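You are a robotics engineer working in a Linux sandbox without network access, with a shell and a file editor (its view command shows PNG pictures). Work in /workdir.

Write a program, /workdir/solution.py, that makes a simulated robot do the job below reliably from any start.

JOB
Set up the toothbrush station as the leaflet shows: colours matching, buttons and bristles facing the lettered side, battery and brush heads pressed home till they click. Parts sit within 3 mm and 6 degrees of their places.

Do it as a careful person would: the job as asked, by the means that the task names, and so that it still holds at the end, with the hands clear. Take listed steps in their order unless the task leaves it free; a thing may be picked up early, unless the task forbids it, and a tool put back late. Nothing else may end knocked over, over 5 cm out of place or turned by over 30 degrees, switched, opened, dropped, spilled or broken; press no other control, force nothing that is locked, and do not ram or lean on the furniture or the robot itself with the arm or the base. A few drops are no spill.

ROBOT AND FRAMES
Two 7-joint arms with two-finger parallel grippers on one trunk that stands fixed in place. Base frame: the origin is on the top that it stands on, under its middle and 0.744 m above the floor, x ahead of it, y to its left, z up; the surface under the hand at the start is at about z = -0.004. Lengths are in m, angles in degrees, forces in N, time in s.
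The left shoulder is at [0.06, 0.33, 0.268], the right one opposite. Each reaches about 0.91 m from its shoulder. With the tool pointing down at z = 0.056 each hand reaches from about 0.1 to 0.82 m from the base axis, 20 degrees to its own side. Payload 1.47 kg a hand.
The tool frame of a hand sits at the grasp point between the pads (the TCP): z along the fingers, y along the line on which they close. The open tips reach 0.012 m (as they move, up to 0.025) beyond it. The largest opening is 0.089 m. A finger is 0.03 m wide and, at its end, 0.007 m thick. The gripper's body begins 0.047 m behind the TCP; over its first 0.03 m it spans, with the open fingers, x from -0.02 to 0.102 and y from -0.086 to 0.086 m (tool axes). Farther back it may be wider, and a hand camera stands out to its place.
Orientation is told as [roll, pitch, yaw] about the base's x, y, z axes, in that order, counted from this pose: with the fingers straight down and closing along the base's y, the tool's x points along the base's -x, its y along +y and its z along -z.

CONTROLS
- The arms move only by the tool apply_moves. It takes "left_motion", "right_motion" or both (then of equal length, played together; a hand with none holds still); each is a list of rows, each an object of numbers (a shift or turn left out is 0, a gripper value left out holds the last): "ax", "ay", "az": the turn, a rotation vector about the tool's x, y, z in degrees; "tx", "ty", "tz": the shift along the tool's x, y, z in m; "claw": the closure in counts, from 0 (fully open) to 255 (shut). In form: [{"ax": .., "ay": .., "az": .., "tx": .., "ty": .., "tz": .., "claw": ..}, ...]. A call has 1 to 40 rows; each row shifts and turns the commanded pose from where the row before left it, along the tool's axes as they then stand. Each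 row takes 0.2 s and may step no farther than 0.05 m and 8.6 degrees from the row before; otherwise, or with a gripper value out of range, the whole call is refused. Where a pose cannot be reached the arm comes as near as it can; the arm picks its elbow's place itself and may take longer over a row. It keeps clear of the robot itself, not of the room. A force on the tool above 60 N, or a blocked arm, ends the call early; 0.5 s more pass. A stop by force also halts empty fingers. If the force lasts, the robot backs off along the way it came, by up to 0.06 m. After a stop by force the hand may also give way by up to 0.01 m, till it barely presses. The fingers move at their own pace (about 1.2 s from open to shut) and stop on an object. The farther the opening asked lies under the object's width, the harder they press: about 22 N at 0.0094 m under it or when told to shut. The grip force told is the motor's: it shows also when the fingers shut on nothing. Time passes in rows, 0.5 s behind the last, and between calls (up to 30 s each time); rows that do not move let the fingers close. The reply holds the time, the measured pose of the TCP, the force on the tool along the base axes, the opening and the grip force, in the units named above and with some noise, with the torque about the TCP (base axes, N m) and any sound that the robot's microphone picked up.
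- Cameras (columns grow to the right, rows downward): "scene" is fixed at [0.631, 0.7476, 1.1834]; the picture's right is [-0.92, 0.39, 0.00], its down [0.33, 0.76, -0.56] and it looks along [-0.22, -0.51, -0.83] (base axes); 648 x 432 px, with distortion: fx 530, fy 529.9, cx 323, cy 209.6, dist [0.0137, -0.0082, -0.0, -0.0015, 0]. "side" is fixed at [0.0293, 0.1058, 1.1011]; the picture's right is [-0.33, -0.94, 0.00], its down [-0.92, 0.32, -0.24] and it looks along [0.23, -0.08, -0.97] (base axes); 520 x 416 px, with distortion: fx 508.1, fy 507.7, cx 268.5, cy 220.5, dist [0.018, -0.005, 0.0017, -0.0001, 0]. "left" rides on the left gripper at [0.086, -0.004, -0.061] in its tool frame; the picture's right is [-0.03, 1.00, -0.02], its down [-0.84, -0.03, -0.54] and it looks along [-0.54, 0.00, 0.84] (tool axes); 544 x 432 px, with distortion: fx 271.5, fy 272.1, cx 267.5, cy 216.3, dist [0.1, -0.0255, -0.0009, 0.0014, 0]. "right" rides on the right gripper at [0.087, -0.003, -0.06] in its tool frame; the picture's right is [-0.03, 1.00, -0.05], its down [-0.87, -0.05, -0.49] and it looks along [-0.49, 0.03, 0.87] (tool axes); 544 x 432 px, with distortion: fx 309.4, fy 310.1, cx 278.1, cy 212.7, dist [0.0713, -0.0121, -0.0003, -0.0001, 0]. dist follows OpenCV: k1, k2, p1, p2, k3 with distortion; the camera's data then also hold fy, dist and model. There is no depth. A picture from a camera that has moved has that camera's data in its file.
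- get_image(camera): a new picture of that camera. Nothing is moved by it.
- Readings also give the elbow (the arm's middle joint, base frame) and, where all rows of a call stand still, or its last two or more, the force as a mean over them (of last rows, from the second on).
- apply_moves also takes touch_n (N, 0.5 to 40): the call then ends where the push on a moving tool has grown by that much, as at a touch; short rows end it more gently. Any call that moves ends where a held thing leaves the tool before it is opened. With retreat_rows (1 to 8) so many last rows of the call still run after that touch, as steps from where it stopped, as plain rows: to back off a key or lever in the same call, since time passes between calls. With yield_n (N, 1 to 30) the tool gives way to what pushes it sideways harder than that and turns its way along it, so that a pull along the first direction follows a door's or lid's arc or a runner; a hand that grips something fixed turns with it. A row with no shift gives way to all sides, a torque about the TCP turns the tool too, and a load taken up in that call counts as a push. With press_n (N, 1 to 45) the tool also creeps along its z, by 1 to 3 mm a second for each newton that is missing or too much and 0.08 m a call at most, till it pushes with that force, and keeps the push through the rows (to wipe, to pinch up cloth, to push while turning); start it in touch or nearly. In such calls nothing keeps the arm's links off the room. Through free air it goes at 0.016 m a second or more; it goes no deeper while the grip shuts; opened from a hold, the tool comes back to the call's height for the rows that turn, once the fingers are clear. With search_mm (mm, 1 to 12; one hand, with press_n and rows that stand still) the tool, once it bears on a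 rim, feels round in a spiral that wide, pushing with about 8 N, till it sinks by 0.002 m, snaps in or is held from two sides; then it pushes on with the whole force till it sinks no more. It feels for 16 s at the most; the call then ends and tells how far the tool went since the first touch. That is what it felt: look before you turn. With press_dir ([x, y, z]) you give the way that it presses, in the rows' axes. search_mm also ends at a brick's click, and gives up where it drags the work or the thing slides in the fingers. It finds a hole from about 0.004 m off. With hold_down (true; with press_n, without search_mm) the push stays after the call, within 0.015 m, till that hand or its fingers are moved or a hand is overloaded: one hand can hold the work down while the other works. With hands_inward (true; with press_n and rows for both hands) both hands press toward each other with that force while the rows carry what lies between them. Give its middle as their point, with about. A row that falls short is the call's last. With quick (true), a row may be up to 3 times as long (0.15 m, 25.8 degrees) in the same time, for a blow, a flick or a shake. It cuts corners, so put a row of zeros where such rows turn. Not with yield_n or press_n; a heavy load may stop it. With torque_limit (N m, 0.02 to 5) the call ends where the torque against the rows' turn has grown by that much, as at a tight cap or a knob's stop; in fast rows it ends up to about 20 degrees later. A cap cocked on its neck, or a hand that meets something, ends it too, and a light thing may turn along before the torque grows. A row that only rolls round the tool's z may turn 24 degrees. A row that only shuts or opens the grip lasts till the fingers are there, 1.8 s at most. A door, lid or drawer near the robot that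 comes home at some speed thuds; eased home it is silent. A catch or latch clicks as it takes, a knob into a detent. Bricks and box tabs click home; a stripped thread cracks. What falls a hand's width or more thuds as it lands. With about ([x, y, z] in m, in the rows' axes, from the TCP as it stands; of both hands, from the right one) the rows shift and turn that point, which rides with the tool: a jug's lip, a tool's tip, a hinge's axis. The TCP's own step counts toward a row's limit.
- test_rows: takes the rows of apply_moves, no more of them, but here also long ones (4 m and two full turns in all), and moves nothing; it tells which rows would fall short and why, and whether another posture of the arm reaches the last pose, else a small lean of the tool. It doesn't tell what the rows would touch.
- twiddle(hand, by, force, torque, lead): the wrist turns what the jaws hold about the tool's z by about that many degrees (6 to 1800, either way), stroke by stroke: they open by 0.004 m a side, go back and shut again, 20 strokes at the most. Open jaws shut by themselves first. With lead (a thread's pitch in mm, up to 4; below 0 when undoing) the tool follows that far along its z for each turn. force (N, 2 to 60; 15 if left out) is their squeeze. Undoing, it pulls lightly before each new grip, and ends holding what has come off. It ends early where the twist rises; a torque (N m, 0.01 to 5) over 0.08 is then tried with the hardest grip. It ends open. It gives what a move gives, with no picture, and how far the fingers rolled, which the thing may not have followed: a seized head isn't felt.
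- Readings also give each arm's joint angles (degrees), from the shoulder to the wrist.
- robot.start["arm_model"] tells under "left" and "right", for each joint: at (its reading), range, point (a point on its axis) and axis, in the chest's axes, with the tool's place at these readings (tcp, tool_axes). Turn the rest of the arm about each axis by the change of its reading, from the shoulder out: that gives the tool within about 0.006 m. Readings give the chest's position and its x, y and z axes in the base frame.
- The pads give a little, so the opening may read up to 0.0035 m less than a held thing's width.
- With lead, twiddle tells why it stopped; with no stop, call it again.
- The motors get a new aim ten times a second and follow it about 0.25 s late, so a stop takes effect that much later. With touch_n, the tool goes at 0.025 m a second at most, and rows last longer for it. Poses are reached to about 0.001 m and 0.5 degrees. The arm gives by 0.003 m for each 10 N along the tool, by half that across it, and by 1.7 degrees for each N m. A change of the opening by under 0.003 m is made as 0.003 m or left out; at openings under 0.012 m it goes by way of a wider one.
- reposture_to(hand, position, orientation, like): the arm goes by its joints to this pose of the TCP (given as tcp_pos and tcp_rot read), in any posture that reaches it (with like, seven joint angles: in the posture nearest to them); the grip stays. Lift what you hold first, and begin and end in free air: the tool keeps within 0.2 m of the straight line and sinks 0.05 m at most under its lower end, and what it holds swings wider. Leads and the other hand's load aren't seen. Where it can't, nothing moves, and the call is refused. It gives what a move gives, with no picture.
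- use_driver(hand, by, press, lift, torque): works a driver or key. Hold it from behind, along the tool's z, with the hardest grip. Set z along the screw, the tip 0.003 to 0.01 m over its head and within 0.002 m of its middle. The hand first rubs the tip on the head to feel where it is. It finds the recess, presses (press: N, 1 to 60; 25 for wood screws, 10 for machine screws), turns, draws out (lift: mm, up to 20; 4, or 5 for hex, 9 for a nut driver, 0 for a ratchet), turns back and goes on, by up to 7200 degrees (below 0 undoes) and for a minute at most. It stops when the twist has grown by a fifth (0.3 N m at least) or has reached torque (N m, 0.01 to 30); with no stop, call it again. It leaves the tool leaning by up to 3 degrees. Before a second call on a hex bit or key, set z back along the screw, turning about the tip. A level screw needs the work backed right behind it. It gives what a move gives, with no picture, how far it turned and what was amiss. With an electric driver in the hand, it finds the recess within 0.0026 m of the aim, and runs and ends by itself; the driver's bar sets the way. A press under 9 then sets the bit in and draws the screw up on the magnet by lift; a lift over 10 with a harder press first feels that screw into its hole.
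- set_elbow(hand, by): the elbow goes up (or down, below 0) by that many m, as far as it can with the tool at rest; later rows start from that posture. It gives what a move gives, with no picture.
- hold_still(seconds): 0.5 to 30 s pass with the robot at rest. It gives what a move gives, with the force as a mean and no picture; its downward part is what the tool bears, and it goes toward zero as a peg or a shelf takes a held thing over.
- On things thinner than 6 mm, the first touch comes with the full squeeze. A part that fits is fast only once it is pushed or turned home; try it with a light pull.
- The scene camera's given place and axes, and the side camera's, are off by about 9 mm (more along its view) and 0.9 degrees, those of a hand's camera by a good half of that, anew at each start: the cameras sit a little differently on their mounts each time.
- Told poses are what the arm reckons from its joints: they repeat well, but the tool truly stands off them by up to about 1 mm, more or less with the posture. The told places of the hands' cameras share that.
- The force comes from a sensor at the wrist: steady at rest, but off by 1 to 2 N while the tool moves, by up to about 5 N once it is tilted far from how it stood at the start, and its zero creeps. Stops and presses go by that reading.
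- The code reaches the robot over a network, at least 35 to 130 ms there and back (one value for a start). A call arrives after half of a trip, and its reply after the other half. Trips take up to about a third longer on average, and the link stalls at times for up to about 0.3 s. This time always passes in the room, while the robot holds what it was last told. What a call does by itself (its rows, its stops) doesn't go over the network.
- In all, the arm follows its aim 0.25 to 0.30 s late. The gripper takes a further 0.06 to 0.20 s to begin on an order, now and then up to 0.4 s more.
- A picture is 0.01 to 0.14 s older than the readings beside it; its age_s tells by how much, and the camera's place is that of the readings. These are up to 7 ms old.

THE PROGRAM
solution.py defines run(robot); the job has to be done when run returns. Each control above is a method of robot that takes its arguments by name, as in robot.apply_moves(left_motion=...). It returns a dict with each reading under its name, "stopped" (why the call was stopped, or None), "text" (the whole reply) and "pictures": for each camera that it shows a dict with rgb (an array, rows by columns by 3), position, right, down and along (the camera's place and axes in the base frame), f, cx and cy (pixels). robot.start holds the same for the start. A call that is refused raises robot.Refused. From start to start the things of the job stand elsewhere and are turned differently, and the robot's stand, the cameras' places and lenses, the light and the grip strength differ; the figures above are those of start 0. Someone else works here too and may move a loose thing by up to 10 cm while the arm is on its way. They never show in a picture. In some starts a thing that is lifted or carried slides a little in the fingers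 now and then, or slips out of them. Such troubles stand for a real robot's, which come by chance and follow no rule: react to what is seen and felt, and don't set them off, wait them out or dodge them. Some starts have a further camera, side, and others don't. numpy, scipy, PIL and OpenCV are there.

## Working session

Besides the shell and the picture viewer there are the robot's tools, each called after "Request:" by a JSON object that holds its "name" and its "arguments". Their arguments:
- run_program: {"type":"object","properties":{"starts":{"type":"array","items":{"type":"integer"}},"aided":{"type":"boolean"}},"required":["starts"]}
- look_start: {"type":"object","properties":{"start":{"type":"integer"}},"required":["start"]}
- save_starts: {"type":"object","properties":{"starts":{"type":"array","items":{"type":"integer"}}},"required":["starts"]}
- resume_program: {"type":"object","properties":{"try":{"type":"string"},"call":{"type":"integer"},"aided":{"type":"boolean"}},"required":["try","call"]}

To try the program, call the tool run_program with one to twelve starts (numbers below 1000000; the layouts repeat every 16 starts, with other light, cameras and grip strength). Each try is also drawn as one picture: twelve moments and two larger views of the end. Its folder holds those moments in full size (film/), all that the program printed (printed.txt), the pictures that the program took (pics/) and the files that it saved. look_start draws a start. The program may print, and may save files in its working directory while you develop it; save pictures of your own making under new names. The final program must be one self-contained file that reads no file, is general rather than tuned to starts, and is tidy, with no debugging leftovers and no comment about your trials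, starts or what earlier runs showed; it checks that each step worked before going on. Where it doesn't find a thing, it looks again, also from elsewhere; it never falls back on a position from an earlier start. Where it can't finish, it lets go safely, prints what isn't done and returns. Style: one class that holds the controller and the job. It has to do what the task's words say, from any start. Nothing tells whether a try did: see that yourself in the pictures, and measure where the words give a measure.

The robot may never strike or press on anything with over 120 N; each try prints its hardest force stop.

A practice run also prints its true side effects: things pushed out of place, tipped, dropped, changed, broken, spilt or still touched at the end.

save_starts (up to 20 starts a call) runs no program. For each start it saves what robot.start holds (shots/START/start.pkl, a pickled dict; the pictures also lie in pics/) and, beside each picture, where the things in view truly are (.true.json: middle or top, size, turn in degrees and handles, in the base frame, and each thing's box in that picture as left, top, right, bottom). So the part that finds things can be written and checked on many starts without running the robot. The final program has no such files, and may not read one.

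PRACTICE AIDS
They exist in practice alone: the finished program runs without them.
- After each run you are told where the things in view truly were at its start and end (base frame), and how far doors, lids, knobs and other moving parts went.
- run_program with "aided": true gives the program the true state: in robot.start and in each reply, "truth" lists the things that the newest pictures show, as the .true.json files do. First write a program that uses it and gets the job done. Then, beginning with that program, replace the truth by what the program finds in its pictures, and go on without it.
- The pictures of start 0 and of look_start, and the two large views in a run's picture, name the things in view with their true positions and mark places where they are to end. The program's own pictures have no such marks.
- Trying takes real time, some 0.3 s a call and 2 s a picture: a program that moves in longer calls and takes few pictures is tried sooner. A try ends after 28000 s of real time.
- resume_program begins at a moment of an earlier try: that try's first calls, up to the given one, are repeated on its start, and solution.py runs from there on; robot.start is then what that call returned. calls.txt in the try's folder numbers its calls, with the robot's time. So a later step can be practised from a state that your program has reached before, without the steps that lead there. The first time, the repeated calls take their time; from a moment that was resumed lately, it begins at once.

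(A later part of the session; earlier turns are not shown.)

```bash
cd /workdir && cat src/e_arm.py src/f_control.py
```

```text
# ---------------------------------------------------------------- hand and arm

WIDEST = 0.0887
PAD = 0.016  # half the width of a finger
GIVE = 0.0003  # how far the arm yields to a newton, at least
FIRM = 48  # the hardest press, in newtons
# Where a part is tried that meets a rim: along and across the fingers, in mm.
PECKS = (((0, 0), (-1.3, 0), (1.3, 0), (0, -1.2), (0, 1.2)),
         ((0, 0), (-1.2, -1.1), (1.2, 1.1), (-1.2, 1.1), (1.2, -1.1), (-2.6, 0), (2.6, 0)),
         ((0, 0),))


def tip_reach(opening):
    """How far the fingertips reach beyond the TCP; they swing on 55 mm links."""
    return 0.0252 - 0.055 + np.sqrt(0.055 ** 2 - (opening / 2 - 0.009) ** 2)


def hand_solids(opening):
    """The fingers and the body of a hand, in its tool frame."""
    g, t = opening / 2 / MM, tip_reach(opening) / MM
    fingers = [block(UNSEEN, (-x, x), (s * (g + near), s * (g + far)), (t - back, t - front))
               for x, near, far, front, back in ((16, 0, 7, 0, 42), (9, 0, 14, 10, 50),
                                                 (15, 0, 19, 39, 62), (8, 15, 33, 50, 72),
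                                                 (8, 30, 50, 60, 92)) for s in (-1, 1)]
    body = [block(UNSEEN, (-27, 27), (-52, 52), (-110, -46)),
            block(UNSEEN, (-59, -25), (-17, 17), (-120, -81)),
            block(UNSEEN, (68, 114), (-19, 19), (-100, -56)),
            block(UNSEEN, (30, 80), (-12, 12), (-125, -88)),
            block(UNSEEN, (-44, 44), (-50, 50), (-290, -85))]
    return fingers, body


def hand_balls(opening):
    """Balls that fill a hand: their middles, their radii and which belong to the fingers."""
    fingers, body = hand_solids(opening)
    rows = []
    for solid in fingers + body:
        radius = solid.half.min() if solid is body[-1] else min(solid.half.min(), 0.013)
        axes = [np.linspace(-h, h, int(np.ceil(1.15 * h / radius)) + 1) for h in solid.half - radius]
        rows += [(*(solid.at + middle), radius, any(solid is f for f in fingers))
                 for middle in itertools.product(*axes)]
    rows = np.array(rows)
    return rows[:, :3], rows[:, 3], rows[:, 4] > 0


def make_arm(start, hand):
    model = start["arm_model"][hand]
    chest = shift(*start["chest position"])
    chest[:3, :3] = np.transpose(start["chest axes"])
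    tool = shift(*model["tcp"])
    tool[:3, :3] = np.transpose(model["tool_axes"])
    return Record(side=SIDES[hand], at=np.array(model["at"]), range=np.array(model["range"]),
                  points=apply(chest, model["point"]), tool=chest @ tool,
                  axes=unit(np.array(model["axis"]) @ chest[:3, :3].T))


def arm_frames(arm, joints):
    """The joints' axes and points and the tool's pose, for rows of joint angles."""
    frame = np.tile(np.eye(4), (len(joints), 1, 1))
    axes, points = [], []
    for axis, point, angles in zip(arm.axes, arm.points, np.radians(joints - arm.at).T):
        axes.append(frame[:, :3, :3] @ axis)
        points.append(frame[:, :3, :3] @ point + frame[:, :3, 3])
        step = np.tile(np.eye(4), (len(joints), 1, 1))
        step[:, :3, :3] = Rotation.from_rotvec(np.outer(angles, axis)).as_matrix()
        step[:, :3, 3] = point - step[:, :3, :3] @ point
        frame = frame @ step
    return np.stack(axes, 1), np.stack(points, 1), frame @ arm.tool


def postures(arm, poses):
    """Joint angles with the elbow on top for tool poses, the joints' points and the misses."""
    bearing = heading((poses[:, :3, 3] - 0.25 * poses[:, :3, 2] - arm.points[0]).T)
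    joints = np.tile([0.0, -30, 0, 120, 0, 80, 0], (len(poses), 1))
    joints[:, 0] = -arm.side * bearing
    joints[:, 6] = arm.side * wrap(heading(poses[:, :3, 1].T) + 90 - bearing)
    for index in range(20):
        axes, points, tools = arm_frames(arm, joints)
        turns = Rotation.from_matrix(poses[:, :3, :3] @ tools[:, :3, :3].transpose(0, 2, 1))
        error = np.hstack([poses[:, :3, 3] - tools[:, :3, 3], 0.3 * turns.as_rotvec()])
        rates = np.dstack([np.cross(axes, tools[:, None, :3, 3] - points), 0.3 * axes])
        if index == 10:
            joints[:, 6] = wrap(joints[:, 6])
        wish = joints * [1, 1, 0, 1, 1, 1, 1]
        wish[:, 6] = wish[:, 6].clip(*(arm.range[6] + [10, -10]))
        pull = np.where(wish != joints, 0.05 * (index >= 10), 0.0)
        pull[:, 2] = 2e-4
        step = np.linalg.solve(rates @ rates.transpose(0, 2, 1) + (pull + 3e-4)[..., None] * np.eye(7),
                               rates @ error[..., None] + (pull * np.radians(wish - joints))[..., None])
        joints += np.degrees(step[..., 0] / np.maximum(1, np.abs(step).max(1) / 0.45))
    return joints, points, np.linalg.norm(error, axis=1)


def shortfall(gaps_left, wished):
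    """The cost of a gap: none from the wished size on, and forbidding where there is none."""
    return 4 * np.clip(1 - gaps_left / wished, 0, None) ** 2 + 20 * (gaps_left < 0)


def room_left(room, points, radii):
    return room.tree.query(points, distance_upper_bound=0.12)[0].clip(max=0.12) - radii


def hand_cost(room, poses, opening, finger_gap=0.008):
    """How tight it is for a hand at each of some poses."""
    middles, radii, is_finger = hand_balls(opening)
    points = middles @ poses[:, :3, :3].transpose(0, 2, 1) + poses[:, None, :3, 3]
    free = room_left(room, points, radii)
    above = np.minimum(free, points[..., 2] - radii - room.level) - 0.004
    return shortfall(free[:, is_finger].min(1), finger_gap) + shortfall(above[:, ~is_finger].min(1), 0.025)


def arm_cost(room, arm, poses):
    """How awkward each of some poses is for the arm, and the wrist's roll there."""
    joints, points, miss = postures(arm, poses)
    forearm = np.stack([points[:, 3] + t * (points[:, 4] - points[:, 3]) for t in (0, 0.5, 0.75, 1)], 1)
    free = np.minimum(room_left(room, forearm, 0.052), forearm[..., 2] - 0.06 - room.level).min(1)
    spare = np.minimum(joints - arm.range[:, 0], arm.range[:, 1] - joints).min(1)
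    bent = np.minimum(joints[:, 5] - 2, 160 - joints[:, 5])
    cost = (shortfall(free, 0.035) + shortfall(spare - 2, 20) / 2 + shortfall(bent, 25) / 2
            + shortfall(joints[:, 3] - 12, 30) + ramp(joints[:, 1], -65, -85)
            + (joints[:, 2] / 40) ** 2 + (joints[:, 4] / 70) ** 2 + 30 * (miss > 0.006))
    return cost, joints[:, 6]


def work_cost(room, arm, poses, opening):
    """The cost of working at each of some poses, with the way up from there, and the wrist's roll."""
    poses = np.array(poses)
    above = raised(poses, 0.04)
    away = np.array([gate(pose, pose[2, 3] + 0.08) for pose in above])
    cost, roll = arm_cost(room, arm, poses)
    tightness = np.max([hand_cost(room, p, opening) for p in (poses, above, away)], axis=0)
    return tightness + np.maximum(cost, arm_cost(room, arm, away)[0]), roll


def points_down(tool):
    """Tells whether a pose of the tool will do to put something down."""
    return lean(tool) > 117 and abs(tool[2, 1]) < 0.2


def gate(pose, height, pull=0.0):
    """The pose from which a hand comes down: higher, drawn back and nearer the table's middle."""
    rise = max(0.0, height - pose[2, 3])
    across = pull * unit(np.array([0.38, 0.6 * pose[1, 3]]) - pose[:2, 3])
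    return shift(*(across - pose[:2, 2] * min(rise, 0.1)), rise) @ pose


def within_reach(arm, pose):
    """A pose, drawn toward the shoulder if the arm would be too stretched there."""
    inward = unit((arm.points[0] - pose[:3, 3]) * [1, 1, 0])
    trials = np.array([shift(*pull * inward) @ pose for pull in np.arange(0, 0.3, 0.015)])
    joints, _, miss = postures(arm, trials)
    return trials[np.argmax((miss < 0.003) & (joints[:, 3] > 42))]


def swing(arm, first, last, spin):
    """Poses that lead round the shoulder from one pose to another, turning by about spin."""
    yaw = heading(last[:3, 1]) - heading(first[:3, 1])
    yaw = spin + wrap(yaw - spin)
    tilt = untwist(inverse(first) @ turn("z", -yaw) @ last)
    start, end = (np.array([np.hypot(*p[:2]), heading(p), p[2]])
                  for p in (first[:3, 3] - arm.points[0], last[:3, 3] - arm.points[0]))
    length = np.linalg.norm((end - start) * [1, np.radians(max(start[0], end[0])), 1])
    count = int(max(length / 0.044, np.hypot(yaw, np.degrees(np.linalg.norm(tilt[3:]))) / 7.9)) + 1
    poses = []
    for t in np.arange(1, count + 1) / count:
        radius, bearing, z = start + t * (end - start)
        poses.append(placed(turn("z", t * yaw) @ first @ twist(t * tilt),
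                            arm.points[0] + around(np.radians(bearing), radius, z)))
    return poses


def rows_through(poses):
    steps = [untwist(inverse(first) @ second) for first, second in zip(poses, poses[1:])]
    return [dict(zip(("tx", "ty", "tz", "ax", "ay", "az"), map(float, (*s[:3], *np.degrees(s[3:])))))
            for s in steps]


def grasps(thing, scale, hold, dip=0.008, edge=0.0):
    """Ways to take a thing where it is, with the fingertips at this height on it.

    If it lies, they dip so far under its axis. It is held so far toward the pads' edge.
    """
    pose = placed(levelled(thing), thing.pose[:3, 3])
    points, spot = apply(pose, thing.skin * scale), apply(pose, UP * hold * scale)
    floor, height = points[:, 2].min(), np.ptp(points[:, 2])
    if lean(pose) < 45 or lean(pose) > 135:
        yaws = heading(pose[:3, 1]) + np.array(thing.spins)
    else:
        spot[2] = max(floor + 0.003, spot[2] - dip)
        yaws = heading(pose[:3, 2]) + np.array(SQUARE if thing.spins == SQUARE else (0, 180))
    for yaw in yaws:
        local = apply(inverse(shift(*spot) @ turn("z", yaw)), points)
        width = np.ptp(local[(np.abs(local[:, 0]) < PAD) & (local[:, 2] > -0.003), 1])
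        for pitch in (0, -15, 15, -30, 30, -36, 42, 53) if width < WIDEST - 0.009 else ():
            tool = tool_pose(spot, yaw, pitch)
            slope = tool[2, 0]
            lack = floor + 0.0015 + PAD * abs(slope) - spot[2]
            aside = np.clip(lack / max(abs(slope), 0.01), 0, 0.01) * np.sign(pitch * 1.0)
            lift = max(0, lack - aside * slope)
            tool = thing.pose @ inverse(pose) @ raised(tool @ shift(x=aside), lift)
            tool = shift(*edge * np.cross(tool[:3, 1], UP)) @ tool
            yield Record(tool=tool @ shift(z=-tip_reach(width)), width=width, pitch=pitch,
                         spin=wrap(yaw - heading(pose[:3, 1])), hold=hold, loss=lift / height)


# ---------------------------------------------------------------- the robot at work

class StationSetup:
    """The controller and the job. A step that goes wrong raises RuntimeError and is tried anew."""

    def __init__(self, robot):
        self.robot, self.reading = robot, robot.start
        self.hands = {}
        for name in SIDES:
            self.hand = self.hands[name] = Record(name=name, arm=make_arm(robot.start, name),
                                                  correction=np.eye(4), failures=[])
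            self.hand.aim = self.tool()
            self.hand.mount = inverse(self.tool()) @ camera_pose(robot.start["pictures"][name])
        self.base = Record(name="base", solids=BASE, skin=skin(BASE, 5 * MM), carrier="base",
                           pose=None, done=True, cramped=False)
        self.parts = make_parts()
        self.things = {thing.name: thing for thing in (self.base, *self.parts)}
        self.scale, self.level = 0.96, 0.0
        self.heights = np.zeros(GROUND.shape[:2])
        self.trunk = skin(TRUNK, 0.01)
        self.load = self.dropped = self.trouble = None
        self.ready = self.clicked = self.upset = self.finished = False

    # ------------------------------------------------------------ moving and sensing

    def read(self, name):
        return np.array(self.reading[f"{self.hand.name}_{name}"], float)

    def tool(self):
        pose = shift(*self.read("tcp_pos"))
        pose[:3, :3] = Rotation.from_euler("xyz", self.read("tcp_rot"), degrees=True).as_matrix()
        return pose @ turn("y", 180)

    def opening(self):
        return float(self.read("gripper_width").clip(0, WIDEST))

    def play(self, rows, **options):
        self.reading = self.robot.apply_moves(**{f"{self.hand.name}_motion": rows}, **options)
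        self.clicked |= any(sound in str(self.reading.get("heard")) for sound in ("snap", "click"))

    def arrived(self, goal):
        """Tells whether the last move got to its goal, and keeps track of the commanded pose."""
        there = not self.reading["stopped"] and np.all(np.less(apart(goal, self.tool()), (0.003, 2)))
        bearing = not self.reading["stopped"] and np.linalg.norm(self.read("wrist_force")) > 7
        share = 0.0 if bearing else 0.4 if there else 1.0
        self.hand.aim = goal @ twist(share * untwist(inverse(goal) @ self.tool()))
        if self.load:
            self.check_grip()
        return not self.reading["stopped"] and apart(goal, self.tool())[0] < 0.008

    def check_grip(self):
        """Notices by the opening if the load has slid far or is gone."""
        load, width = self.load, self.load.width
        load.width = self.opening()
        if load.width < 0.5 * width:
            load.thing.pose = shift(*(self.tool() @ load.pose)[:2, 3], self.level)
            self.dropped, self.load, load.thing.fell = load.thing, None, True
            raise RuntimeError(f"the {load.thing.name} slipped out of the fingers")
        if load.width < width - 0.002:
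            raise RuntimeError(f"the {load.thing.name} slid in the fingers")

    def follow(self, poses, **options):
        """Moves through poses; tells whether it got to the last one."""
        rows = rows_through([self.hand.aim, *stepped([self.hand.aim, *poses], 0.048, 8.4)])
        for first in range(0, len(rows), 40):
            self.play(rows[first:first + 40], **options)
            if self.reading["stopped"]:
                break
        return self.arrived(poses[-1])

    def go(self, *poses, **options):
        if not self.follow(poses, **options):
            raise RuntimeError("the hand was stopped on its way")

    def reposture(self, goal):
        """Goes by the joints to a pose, with the elbow on top; tells whether there was a way."""
        angles = Rotation.from_matrix((goal @ turn("y", 180))[:3, :3]).as_euler("xyz", degrees=True)
        like = postures(self.hand.arm, goal[None])[0][0].clip(*self.hand.arm.range.T)
        try:
            self.reading = self.robot.reposture_to(hand=self.hand.name, position=goal[:3, 3].tolist(),
                                                   orientation=angles.tolist(), like=like.tolist())
        except self.robot.Refused:
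            return False
        if not self.arrived(goal):
            raise RuntimeError("the arm was stopped on its way")
        return True

    def trial(self, poses):
        """What the robot says to a way through poses, without moving."""
        poses = poses[::-1][::len(poses) // 40 + 1][::-1]
        rows = rows_through([self.hand.aim, *poses])
        return self.robot.test_rows(**{f"{self.hand.name}_motion": rows})["text"]

    def grip(self, opening):
        opening = min(opening, WIDEST)
        if opening == 0 or abs(opening - self.opening()) > 0.002:
            self.play([{"claw": int(round(255 * (1 - opening / WIDEST)))}])

    def look(self):
        name = self.hand.name
        view = make_view(self.robot.get_image(camera=name)["pictures"][name], name)
        view.pose, view.tool, view.clear = view.told @ self.hand.correction, self.tool(), view.frame.copy()
        fingers, body = hand_solids(self.opening())
        calibrated = self.hand.correction[:3, 3].any()
        for solid in fingers + body[:1]:
            blank(view, view.clear, apply(view.tool, skin([solid], 1)), 3 if calibrated else 20)
        keep_view(self, view)
        return view

    # ------------------------------------------------------------ finding ways

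    def cloud(self, thing):
        return apply(thing.pose, thing.skin * self.scale)

    def others(self, *skipped):
        """The things whose places are known, without the load and the skipped ones."""
        skipped = [thing.name for thing in skipped] + ([self.load.thing.name] if self.load else [])
        return [t for t in self.things.values() if t.pose is not None and t.name not in skipped]

    def room(self, *skipped):
        """What the working hand has to keep clear of; to a cramped part it may feel its way."""
        heights = self.heights
        if any(thing.cramped for thing in skipped):
            heights = np.minimum(heights, 0.11 + gaps(heights < 0.1))
        heights, ground = heights[::3, ::3], GROUND[::3, ::3]
        clouds = [self.trunk, *map(self.cloud, self.others(*skipped))]
        for z in np.arange(0, heights.max(), 0.015):
            clouds.append(np.c_[ground[heights > z], heights[heights > z] - z + self.level])
        for hand in self.hands.values():
            if hand is not self.hand:
                clouds.append(apply(self.parking(hand), skin(sum(hand_solids(WIDEST), []), 0.02)))
                clouds.append(skin([lathe(UNSEEN, PARKED_ARM, (55, 275 * hand.arm.side))], 0.015))
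        return Record(tree=cKDTree(np.vstack(clouds)), level=self.level)

    @staticmethod
    def parking(hand):
        return tool_pose((0.28, 0.52 * hand.arm.side, 0.38), -90 * hand.arm.side)

    def park(self):
        if apart(self.hand.aim, self.parking(self.hand))[0] > 0.01:
            self.travel(self.parking(self.hand))

    def use(self, name):
        """Parks the working hand if the other one is wanted."""
        if name != self.hand.name:
            self.park()
            self.hand = self.hands[name]

    def use_nearer(self, point):
        if abs(point[1]) > 0.08:
            self.use("left" if point[1] > 0 else "right")

    def ceiling(self, way, margin):
        """The height of the tool at which it and its load pass over all parts near a way."""
        points = skin(sum(hand_solids(self.opening()), []), 1)
        if self.load:
            points = np.vstack([points, apply(self.load.pose, self.load.thing.skin * self.scale)])
        hang = -min((points @ pose[2, :3]).min() for pose in way)
        track = cKDTree([pose[:2, 3] for pose in way])
        tops = [self.cloud(thing)[:, 2].max() for thing in self.others()
                if track.query(self.cloud(thing)[::9, :2])[0].min() < margin]
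        return max(tops + [self.level + 0.02]) + 0.025 + hang

    def route(self, goal, spin):
        """The poses between the way up from where the hand is and the way down to a goal."""
        start, arm, room = self.hand.aim, self.hand.arm, self.room()
        lowest = self.ceiling([start, *swing(arm, start, goal, spin)], 0.15)
        best, least = None, np.inf
        for extra, pull in itertools.product((0, 0.05, 0.1, 0.17, 0.25), (0, 0.06, 0.12)):
            if (cost := 3 * extra + 4 * pull) < least:
                first, last = (within_reach(arm, gate(pose, lowest + extra, pull)) for pose in (start, goal))
                across = [first, *swing(arm, first, last, spin)]
                legs = stepped([start, first], 0.02, 9) + stepped([goal, last], 0.02, 9)
                cost += (hand_cost(room, np.array(legs), self.opening()).max()
                         + hand_cost(room, np.array(across), self.opening(), 0.025).max()
                         + self.load_cost(room, across + legs))
                if cost < least:
                    best, least = across, cost
        note("travel", round(least, 1), best[0][2, 3].round(3), "spin", round(spin))
        return best

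    def travel(self, goal, beyond=()):
        """Goes up, across and down to a pose, in a posture that also reaches the poses beyond."""
        arm, joints = self.hand.arm, self.read("joint angles")
        usual, wanted = postures(arm, np.array([self.hand.aim, goal]))[0]
        way = self.route(goal, arm.side * (wanted - joints) @ [-1, 0, -1, 0, 0, 0, 1])
        strayed = np.abs(usual - joints).max() > (55 if self.load else 30)
        if strayed or "short" in self.trial([*way, goal, *beyond]):
            height = min(self.ceiling(way, 0.25), 0.3)
            first, middle, last = (within_reach(arm, raised(pose, 0.05 + max(0, height - pose[2, 3])))
                                   for pose in (way[0], way[len(way) // 2], way[-1]))
            self.go(way[0], first)
            there = self.reposture(last) or any(self.reposture(halt) and self.reposture(last)
                                                for halt in (middle, raised(self.parking(self.hand), 0.05)))
            way = way[-1:]
            if not there or "short" in self.trial([*way, goal, *beyond]):
                self.hand.failures.append(([goal, *beyond][-1], 30))
                raise RuntimeError("the arm does not reach its goal")
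        if self.load or hand_cost(self.room(), goal[None], self.opening())[0] > 4:
            self.go(*way)
            self.go(goal, touch_n=6)
        else:
            self.go(*way, goal)

    def load_cost(self, room, poses):
        if not self.load:
            return 0.0
        points = apply(self.load.pose, self.load.thing.skin[::5] * self.scale)
        return shortfall(min(room_left(room, apply(pose, points), 0.003).min() for pose in poses), 0.01)

    def ranked(self, options):
        """The options that may work, the best first; poses that have failed count against them."""
        poses = np.array([option.poses for option in options])
        costs = np.array([option.cost for option in options])
        for failed, penalty in self.hand.failures if options else ():
            change = np.abs(poses - failed)
            alike = (change[..., :3, 3].max(2) < 0.02) & (change[..., :3, :3].max((2, 3)) < 0.12)
            costs += penalty * alike.any(1)
        return sorted((altered(option, total=cost + getattr(option, "later", 0))
                       for option, cost in zip(options, costs) if cost < 20), key=lambda option: option.total)

    def first_reachable(self, options):
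        """The best of some options whose poses the robot agrees to, or None."""
        for _ in range(25):
            if not (options := self.ranked(options)):
                break
            refused = [pose for pose in options[0].poses
                       if re.search(r"no clear posture|would meet[^;]*; short by 0\.0[0-4]", self.trial([pose]))]
            if not refused:
                return options[0]
            self.hand.failures += [(pose, 30) for pose in refused]
        return None
```

```bash
cd /workdir && cat src/a_geometry.py src/b_models.py
```

```text
"""Sets up the toothbrush station in the leaflet's order.

Everything is located by fitting the outlines of simple solids to the pictures of the hand
cameras, whose mounts are first calibrated on the station base. Poses are 4 x 4 matrices in the
robot's base frame, in metres. A thing's own frame has its origin in the middle of its foot,
z up and its front (lettering, button, bristles) toward -y.
"""
import itertools
import re
from types import SimpleNamespace as Record

import cv2
import numpy as np
from scipy import ndimage
from scipy.spatial import cKDTree
from scipy.spatial.transform import Rotation

MM = 0.001
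UP = np.array([0.0, 0.0, 1.0])
SIDES = {"left": 1, "right": -1}
UNSEEN = "unseen"  # the colour of a solid that hides others but whose own outline is not used


# ---------------------------------------------------------------- poses

def shift(x=0.0, y=0.0, z=0.0):
    pose = np.eye(4)
    pose[:3, 3] = x, y, z
    return pose


def turn(axis, degrees):
    i, j = {"x": (1, 2), "y": (2, 0), "z": (0, 1)}[axis]
    cos, sin = np.cos(np.radians(degrees)), np.sin(np.radians(degrees))
    pose = np.eye(4)
    pose[i, i], pose[i, j], pose[j, i], pose[j, j] = cos, -sin, sin, cos
    return pose


def twist(step):
    """The pose made of a shift step[:3] and a rotation vector step[3:6]."""
    pose = shift(*step[:3])
    pose[:3, :3] = Rotation.from_rotvec(step[3:6]).as_matrix()
    return pose


def untwist(pose):
    return np.r_[pose[:3, 3], Rotation.from_matrix(pose[:3, :3]).as_rotvec()]


def inverse(pose):
    return np.linalg.inv(pose)


def apply(pose, points):
    return np.asarray(points) @ pose[:3, :3].T + pose[:3, 3]


def placed(pose, position):
    pose = pose.copy()
    pose[:3, 3] = position
    return pose


def raised(pose, height):
    return shift(z=height) @ pose


def apart(first, second):
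    """The distance and the angle (degrees) between two poses."""
    step = untwist(inverse(first) @ second)
    return np.linalg.norm(step[:3]), np.degrees(np.linalg.norm(step[3:]))


def stepped(poses, length, angle):
    """The poses after the first, with more put in between so that no step is too long."""
    result = []
    for first, second in zip(poses, poses[1:]):
        count = int(max(np.divide(apart(first, second), (length, angle)))) + 1
        step = untwist(inverse(first) @ second) / count
        result += [first @ twist(step * (i + 1)) for i in range(count)]
    return result


def wrap(degrees):
    return (degrees + 180.0) % 360.0 - 180.0


def heading(vector):
    return np.degrees(np.arctan2(vector[1], vector[0]))


def lean(pose):
    return np.degrees(np.arccos(np.clip(pose[2, 2], -1, 1)))


def tipping(vector):
    """The shortest turn that makes a vector point up."""
    return twist(np.r_[0, 0, 0, unit(np.cross(vector, UP)) * np.arccos(np.clip(vector[2], -1, 1))])


def squared(pose):
    """A pose's rotation, with its steepest axis made plumb."""
    axis = np.abs(pose[2, :3]).argmax()
    return tipping(pose[:3, axis] * np.sign(pose[2, axis])) @ placed(pose, (0, 0, 0))


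def unit(vectors):
    return vectors / np.maximum(np.linalg.norm(vectors, axis=-1, keepdims=True), 1e-12)


def altered(record, **changes):
    return Record(**{**vars(record), **changes})


def tool_pose(position, yaw, pitch=0.0):
    """Fingers down, the camera looking toward yaw; a positive pitch raises the camera."""
    return shift(*position) @ turn("z", yaw) @ turn("y", pitch + 180)


# ---------------------------------------------------------------- solids (given in mm)

def lathe(colour, profile, at=(0, 0), bore=0.0):
    """A turned solid; the profile lists (height, radius) from the bottom up."""
    z, r = np.array(profile, float).T * MM
    return Record(form="lathe", colour=colour, at=np.array([*at, 0]) * MM, z=z, r=r, bore=bore * MM)


def block(colour, x, y, z, rounding=0.0):
    """A box over the ranges x, y and z, with rounded edges."""
    low, high = np.sort(np.array([x, y, z], float), axis=1).T * MM
    return Record(form="block", colour=colour, at=(low + high) / 2, half=(high - low) / 2,
                  rounding=rounding * MM)


def panel(colour, radius, half_angle, z):
    """A patch on the front of a cylinder, left out of the cylinder's colour."""
    return Record(form="panel", colour=colour, at=np.zeros(3), r=radius * MM,
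                  angle=np.radians(half_angle), z=np.array(z) * MM)


def pocket(at, half_x, half_y, wall, z):
    """Four walls round a rectangular opening."""
    x, y = at
    long = (x - half_x - wall, x + half_x + wall)
    short = (y - half_y, y + half_y)
    return ([block("grey", long, (y + s * half_y, y + s * (half_y + wall)), z) for s in (-1, 1)]
            + [block("grey", (x + s * half_x, x + s * (half_x + wall)), short, z) for s in (-1, 1)])


def distance(solid, points):
    """How far points lie outside a solid (below zero inside)."""
    p = points - solid.at
    if solid.form == "block":
        q = np.abs(p) - solid.half + solid.rounding
        x, y, z = q[..., 0], q[..., 1], q[..., 2]
        outside = np.sqrt(np.maximum(x, 0) ** 2 + np.maximum(y, 0) ** 2 + np.maximum(z, 0) ** 2)
        return outside + np.minimum(np.maximum(np.maximum(x, y), z), 0) - solid.rounding
    if solid.form == "panel":
        return np.ones(p.shape[:-1])
    rho, z = np.hypot(p[..., 0], p[..., 1]), p[..., 2]
    radial = rho - np.interp(z, solid.z, solid.r)
    if solid.bore:
        radial = np.maximum(radial, solid.bore - rho)
    return np.maximum(radial, np.maximum(solid.z[0] - z, z - solid.z[-1]))


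def fractions(length, spacing):
    count = max(1, int(round(length / spacing)))
    return (np.arange(count) + 0.5) / count


def around(angles, radius, z):
    angles, radius, z = np.broadcast_arrays(angles, radius, z)
    return np.stack([radius * np.cos(angles), radius * np.sin(angles), z], -1)


def grazing(solid, points, first, second, eye):
    """The points of an edge between two faces where only one shows, and the outward normals.

    Of a grey wall only the upright faces stand out from the deck.
    """
    a = np.sum(first * (eye - points), -1, keepdims=True)
    b = np.sum(second * (eye - points), -1, keepdims=True)
    shows = [(facing > 0) * (np.abs(other[..., 2:]) if solid.colour == "grey" else 1)
             for facing, other in ((a, second), (b, first))]
    keep = (shows[0] != shows[1])[:, 0]
    return points[keep], unit((shows[0] - shows[1]) * (a * second - b * first))[keep]


def lathe_contours(solid, eye, spacing):
    corners = np.array([(solid.bore, solid.z[0]), *zip(solid.r, solid.z), (solid.bore, solid.z[-1])])
    sides = np.roll(corners, -1, 0) - corners
    normals = unit(np.stack([sides[:, 1], -sides[:, 0]], 1))
    reach, bearing = np.hypot(eye[0], eye[1]), np.arctan2(eye[1], eye[0])
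    for i, (r, z) in enumerate(corners):
        if r == 0:
            continue
        angles = 2 * np.pi * fractions(2 * np.pi * r, spacing)
        yield grazing(solid, around(angles, r, z), around(angles, *normals[i - 1]),
                      around(angles, *normals[i]), eye)
        out, up = normals[i]
        level = out * r - up * (eye[2] - z)
        if abs(level) < abs(out) * reach:
            along = corners[i] + np.outer(fractions(np.hypot(*sides[i]), spacing), sides[i])
            for sign in (-1, 1):
                angles = np.full(len(along), bearing + sign * np.arccos(level / (out * reach)))
                yield around(angles, *along.T), around(angles, out, up)


def block_contours(solid, eye, spacing):
    half, axes = solid.half - solid.rounding, np.eye(3)
    for k, a, b in itertools.product(range(3), (-1, 1), (-1, 1)):
        first, second = a * axes[k - 1], b * axes[k - 2]
        along = np.outer(2 * fractions(2 * half[k], spacing) - 1, axes[k])
        edge = (along + first + second) * half
        points, normals = grazing(solid, edge, first, second, eye)
        yield points + solid.rounding * normals, normals
        if solid.colour == "dark" and min(unit(eye - edge[0]) @ np.c_[first, second]) > 0.25:
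            normals = np.tile(unit(np.cross(axes[k], eye - edge[0])), (len(edge), 1))
            yield edge + solid.rounding * unit(first + second), normals


def panel_contours(solid, eye, spacing):
    height = solid.z[1] - solid.z[0]
    z = solid.z[0] + height * fractions(height, spacing)
    for sign in (-1, 1):
        angles = np.full(len(z), sign * solid.angle - np.pi / 2)
        points = around(angles, solid.r, z)
        seen = np.sum(around(angles, 1, 0) * unit((eye - points) * [1, 1, 0]), 1) > 0.4
        yield points[seen], sign * unit(np.cross(eye - points, UP))[seen]
    angles = solid.angle * (2 * fractions(2 * solid.angle * solid.r, spacing) - 1) - np.pi / 2
    for sign, z in zip((-1, 1), solid.z):
        points = around(angles, solid.r, z)
        seen = np.sum(around(angles, 1, 0) * unit(eye - points), 1) > 0.3
        normals = sign * unit(np.cross(around(angles + np.pi / 2, 1, 0), eye - points))
        yield points[seen], normals[seen]


CONTOURS = {"lathe": lathe_contours, "block": block_contours, "panel": panel_contours}


def outline(solids, eye, spacing):
    """Points, outward normals and colours of the borders that show from the eye."""
    pieces = [(p + s.at, n, np.full(len(p), i)) for i, s in enumerate(solids)
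              if s.colour != UNSEEN and not hasattr(s, "backdrop")
              for p, n in CONTOURS[s.form](s, eye - s.at, spacing)]
    points, normals, owners = (np.concatenate(column) for column in zip(*pieces))
    colours = np.array([s.colour for s in solids])[owners]
    merges = np.array([s.form != "panel" and s.colour != "grey" for s in solids])[owners]
    steps = np.r_[0.5, 1.5:15:1.5, 15:48:3] * MM
    start = (points + 0.7 * MM * normals)[:, None]
    ray = unit(eye - points)[:, None] * steps[:, None]
    keep = np.ones(len(points), bool)
    for index, solid in enumerate(solids):
        near = keep & (distance(solid, points) < steps[-1]) & ((owners != index) | (solid.form == "lathe"))
        keep[near] = distance(solid, start[near] + ray[near]).min(1, initial=1) > 0
        alike = near & keep & (colours == solid.colour) & merges
        keep[alike] = distance(solid, start[alike] - ray[alike]).min(1, initial=1) > 0
    return points[keep], normals[keep], colours[keep]


def skin(solids, spacing):
    """Points spread over the faces of solids."""
    clouds = []
    for solid in solids:
        if solid.form == "block":
            axes = [np.linspace(-1, 1, int(2 * h / spacing) + 2) for h in solid.half]
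            grid = np.stack(np.meshgrid(*axes), -1).reshape(-1, 3)
            clouds.append(solid.at + solid.half * grid[np.abs(grid).max(1) == 1])
        elif solid.form == "lathe":
            heights = np.linspace(solid.z[0], solid.z[-1], int(np.ptp(solid.z) / spacing) + 2)
            rings = [(np.interp(z, solid.z, solid.r), z) for z in heights]
            rings += [(r, solid.z[-1]) for r in np.arange(solid.bore, solid.r[-1], spacing)]
            for r, z in rings:
                angles = 2 * np.pi * fractions(2 * np.pi * r + 4 * spacing, spacing)
                clouds.append(solid.at + around(angles, r, z))
    return np.concatenate(clouds)


# ---------------------------------------------------------------- the kit (nominal size, mm)

# Hue, its tolerance and the usual saturation of the kit's colours.
HUES = {"pink": (338, 14, 0.4), "blue": (216, 15, 0.45), "green": (122, 24, 0.45),
        "teal": (177, 15, 0.45), "yellow": (46, 11, 0.7), "orange": (29, 9, 0.6)}
# Mixtures of red, green and blue in which small marks stand out from what is round them.
TINTS = {"stripe": (-0.07, 0.05, 0.02), "lamps": (-0.09, 0.18, -0.09), "print": (0.05, 0, 0)}
SOCKETS = {"blue": (-110, -25), "pink": (-50, -25), "green": (10, -25)}
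DECK = 22
SHOULDER, NECK = 134, 143  # heights on a handle at which its collar and its head sit
BASE = [block("light", (-149.6, 149.6), (-69.8, 69.8), (0, DECK), 7),
        *(lathe(colour, [(DECK, 18.3), (45, 18.3)], at, 14.3) for colour, at in SOCKETS.items()),
        *pocket((-80, 44), 35.9, 11.7, 3.2, (DECK, 34.2)), *pocket((45, 44), 20.7, 8.8, 3.2, (DECK, 34.2)),
        lathe("grey", [(DECK, 15.3), (33, 15.3)], (115, 42), 12.1),
        lathe("grey", [(DECK, 28), (29.2, 28)], (90, -22), 24)]
ALL_ROUND = tuple(range(0, 360, 15))
SQUARE = (0, 90, 180, 270)
OPPOSITE = (0, 180)
# How a part may be tipped when it rests: on its foot, its back or a side.
RESTS = [np.eye(4), turn("x", -90), turn("x", -90) @ turn("z", 90)]
LEDGES = (DECK, 34, 45)  # heights on the station on which a fallen part may come to rest


def part(name, solids, beacons, seat, entry, holds, **traits):
    """Describes a part.

    beacons: colours by which it is spotted, with their y and z. seat: its place on its carrier.
    entry: how far it goes in, and how near to the end it has passed all rims.
    holds: heights for the fingertips, the best first. spins: the sides from which it can be taken.
    twins: the turns that leave it the same. mark: a colour, points and their normal, which tell
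    its front or top. lifts: heights of what it may stand on. least: what a sighting must score.
    variants: changes of its pose that leave its outline much alike. length: that of its body.
    """
    points = skin(solids, 4 * MM)
    usual = dict(carrier="base", spins=ALL_ROUND, twins=ALL_ROUND, mark=None, clicks=False, rests=RESTS[:2],
                 lifts=(0,), least=0.72, variants=(), length=points[:, 2].max())
    return Record(name=name, solids=solids, skin=points, seat=np.array(seat) * MM,
                  beacons=[(colour, np.array([0, y, z]) * MM) for colour, y, z in beacons],
                  entry=entry[0] * MM, inside=entry[1] * MM, holds=np.array(holds) * MM,
                  pose=None, done=False, clicked=False, cramped=False, fell=False, shifts=0, merit=0.0, missed=[],
                  **{**usual, **traits})


def patch(x, y, z):
    return skin([block(UNSEEN, x, y, z)], 1.5 * MM)


def make_parts():
    """The parts in the leaflet's order."""
    parts = [
        part("battery", [block("dark", (-34.7, 34.7), (-10.7, 10.7), (0, 34), 1.6)], [("black", 0, 17)],
             (-80, 44, DECK), (12, 11), [20, 24], spins=SQUARE, twins=OPPOSITE, clicks=True, least=0.88,
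             rests=RESTS[:3], variants=[shift(x=x * MM) for x in (-16, -8, 8, 16)],
             mark=("lamps", patch((-16, 16), (-3, 3), (34, 34)), (0, 0, 1))),
        part("timer", [lathe("orange", [(0, 11.3), (7.9, 11.3)]),
                       lathe(UNSEEN, [(7.9, 10), (70.7, 10)]),
                       lathe("orange", [(70.7, 11.3), (78.4, 11.3)])], [("orange", 0, 76)],
             (115, 42, DECK), (11, 6), [56], mark=("orange", patch((0, 0), (0, 0), (15, 19)), (0, -1, 0))),
        part("floss", [block("teal", (-19.3, 19.3), (-7.6, 7.6), (0, 45.4), 3.3)], [("teal", 0, 28)],
             (45, 44, DECK), (12, 6.5), [23, 28], spins=SQUARE, twins=OPPOSITE, rests=RESTS[:3],
             variants=[shift(-0.0227, 0, 0.0227) @ turn("y", 90)],
             mark=("print", patch((-12, 12), (-8, -8), (27, 30)), (0, -1, 0))),
        part("cup", [lathe("any", [(0, 23), (74.3, 28)])], [("yellow", 0, 50)],
             (90, -22, DECK), (7, 4), [54], rests=RESTS[:2] + [turn("x", 180)], least=0.85)]
    for colour, at in SOCKETS.items():
        solids = [lathe(colour, [(0, 13.3), (105, 13.25), (118, 12.6), (128, 11.2), (SHOULDER, 9.5)]),
                  panel(colour, 13.6, 42.3, (24, 112)),
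                  lathe("any", [(SHOULDER, 5.3), (NECK, 5.3)]),
                  lathe("any", [(NECK, 2.3), (161, 2.3), (162.4, 1.2)])]
        parts.append(part(f"{colour} handle", solids, [(colour, 0, 120)], (*at, DECK), (23, 12), [96, 102],
                          twins=(0,), length=SHOULDER * MM))
    for colour in SOCKETS:
        parts.append(part(f"{colour} collar", [lathe(colour, [(0, 9.3), (7.8, 9.3)], bore=6.1)],
                          [(colour, 0, 5)], (0, 0, SHOULDER), (28, 5), [2], carrier=f"{colour} handle"))
    for colour in SOCKETS:
        solids = [lathe("any", [(0, 6.8), (20, 6.8), (38, 4.4), (58, 3.4)]),
                  block("any", (-5.4, 5.4), (-2.5, 2.5), (58, 81), 1.5),
                  block("any", (-4.3, 4.3), (-10.5, -2.5), (60, 78), 1),
                  block("stripe", (-1.2, 1.2), (-10.8, -10.4), (60, 78))]
        parts.append(part(f"{colour} handle's head", solids, [("bristles", -7, 76), ("pale", 0, 12)],
                          (0, 0, NECK), (19, 15.5), [57, 71], carrier=f"{colour} handle", spins=OPPOSITE,
                          twins=(0,), clicks=True, least=0.85, rests=RESTS[::2], lifts=(10, 0),
                          variants=[turn("z", roll) for roll in (-90, -30, 30, 90, 150, 180, 210)]))
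    return parts


PARKED_ARM = [(170, 50), (230, 95), (620, 95)]
TRUNK = [lathe(UNSEEN, [(0, 50), (48, 50), (52, 36), (100, 36), (104, 22), (800, 22)], (-4, 0)),
         block(UNSEEN, (-110, 68), (-28, 28), (78, 102)),
         *(lathe(UNSEEN, [(0, 64), (12, 64), (22, 74), (320, 74)], (60, 330 * side)) for side in (-1, 1))]


def levelled(thing):
    """A thing's rotation, made to stand plumb or to lie level."""
    if thing.spins == SQUARE or abs(thing.pose[2, 2]) > 0.7:
        return squared(thing.pose)
    return tipping(unit(UP - thing.pose[2, 2] * thing.pose[:3, 2])) @ placed(thing.pose, (0, 0, 0))


def resting(thing, rotation, scale, spot):
    """The pose of a thing that is turned so and rests with its middle over a spot."""
    points = apply(rotation, thing.skin * scale)
    middle = (points.min(0) + points.max(0)) / 2
    return shift(*spot) @ shift(-middle[0], -middle[1], -points[:, 2].min()) @ rotation
```

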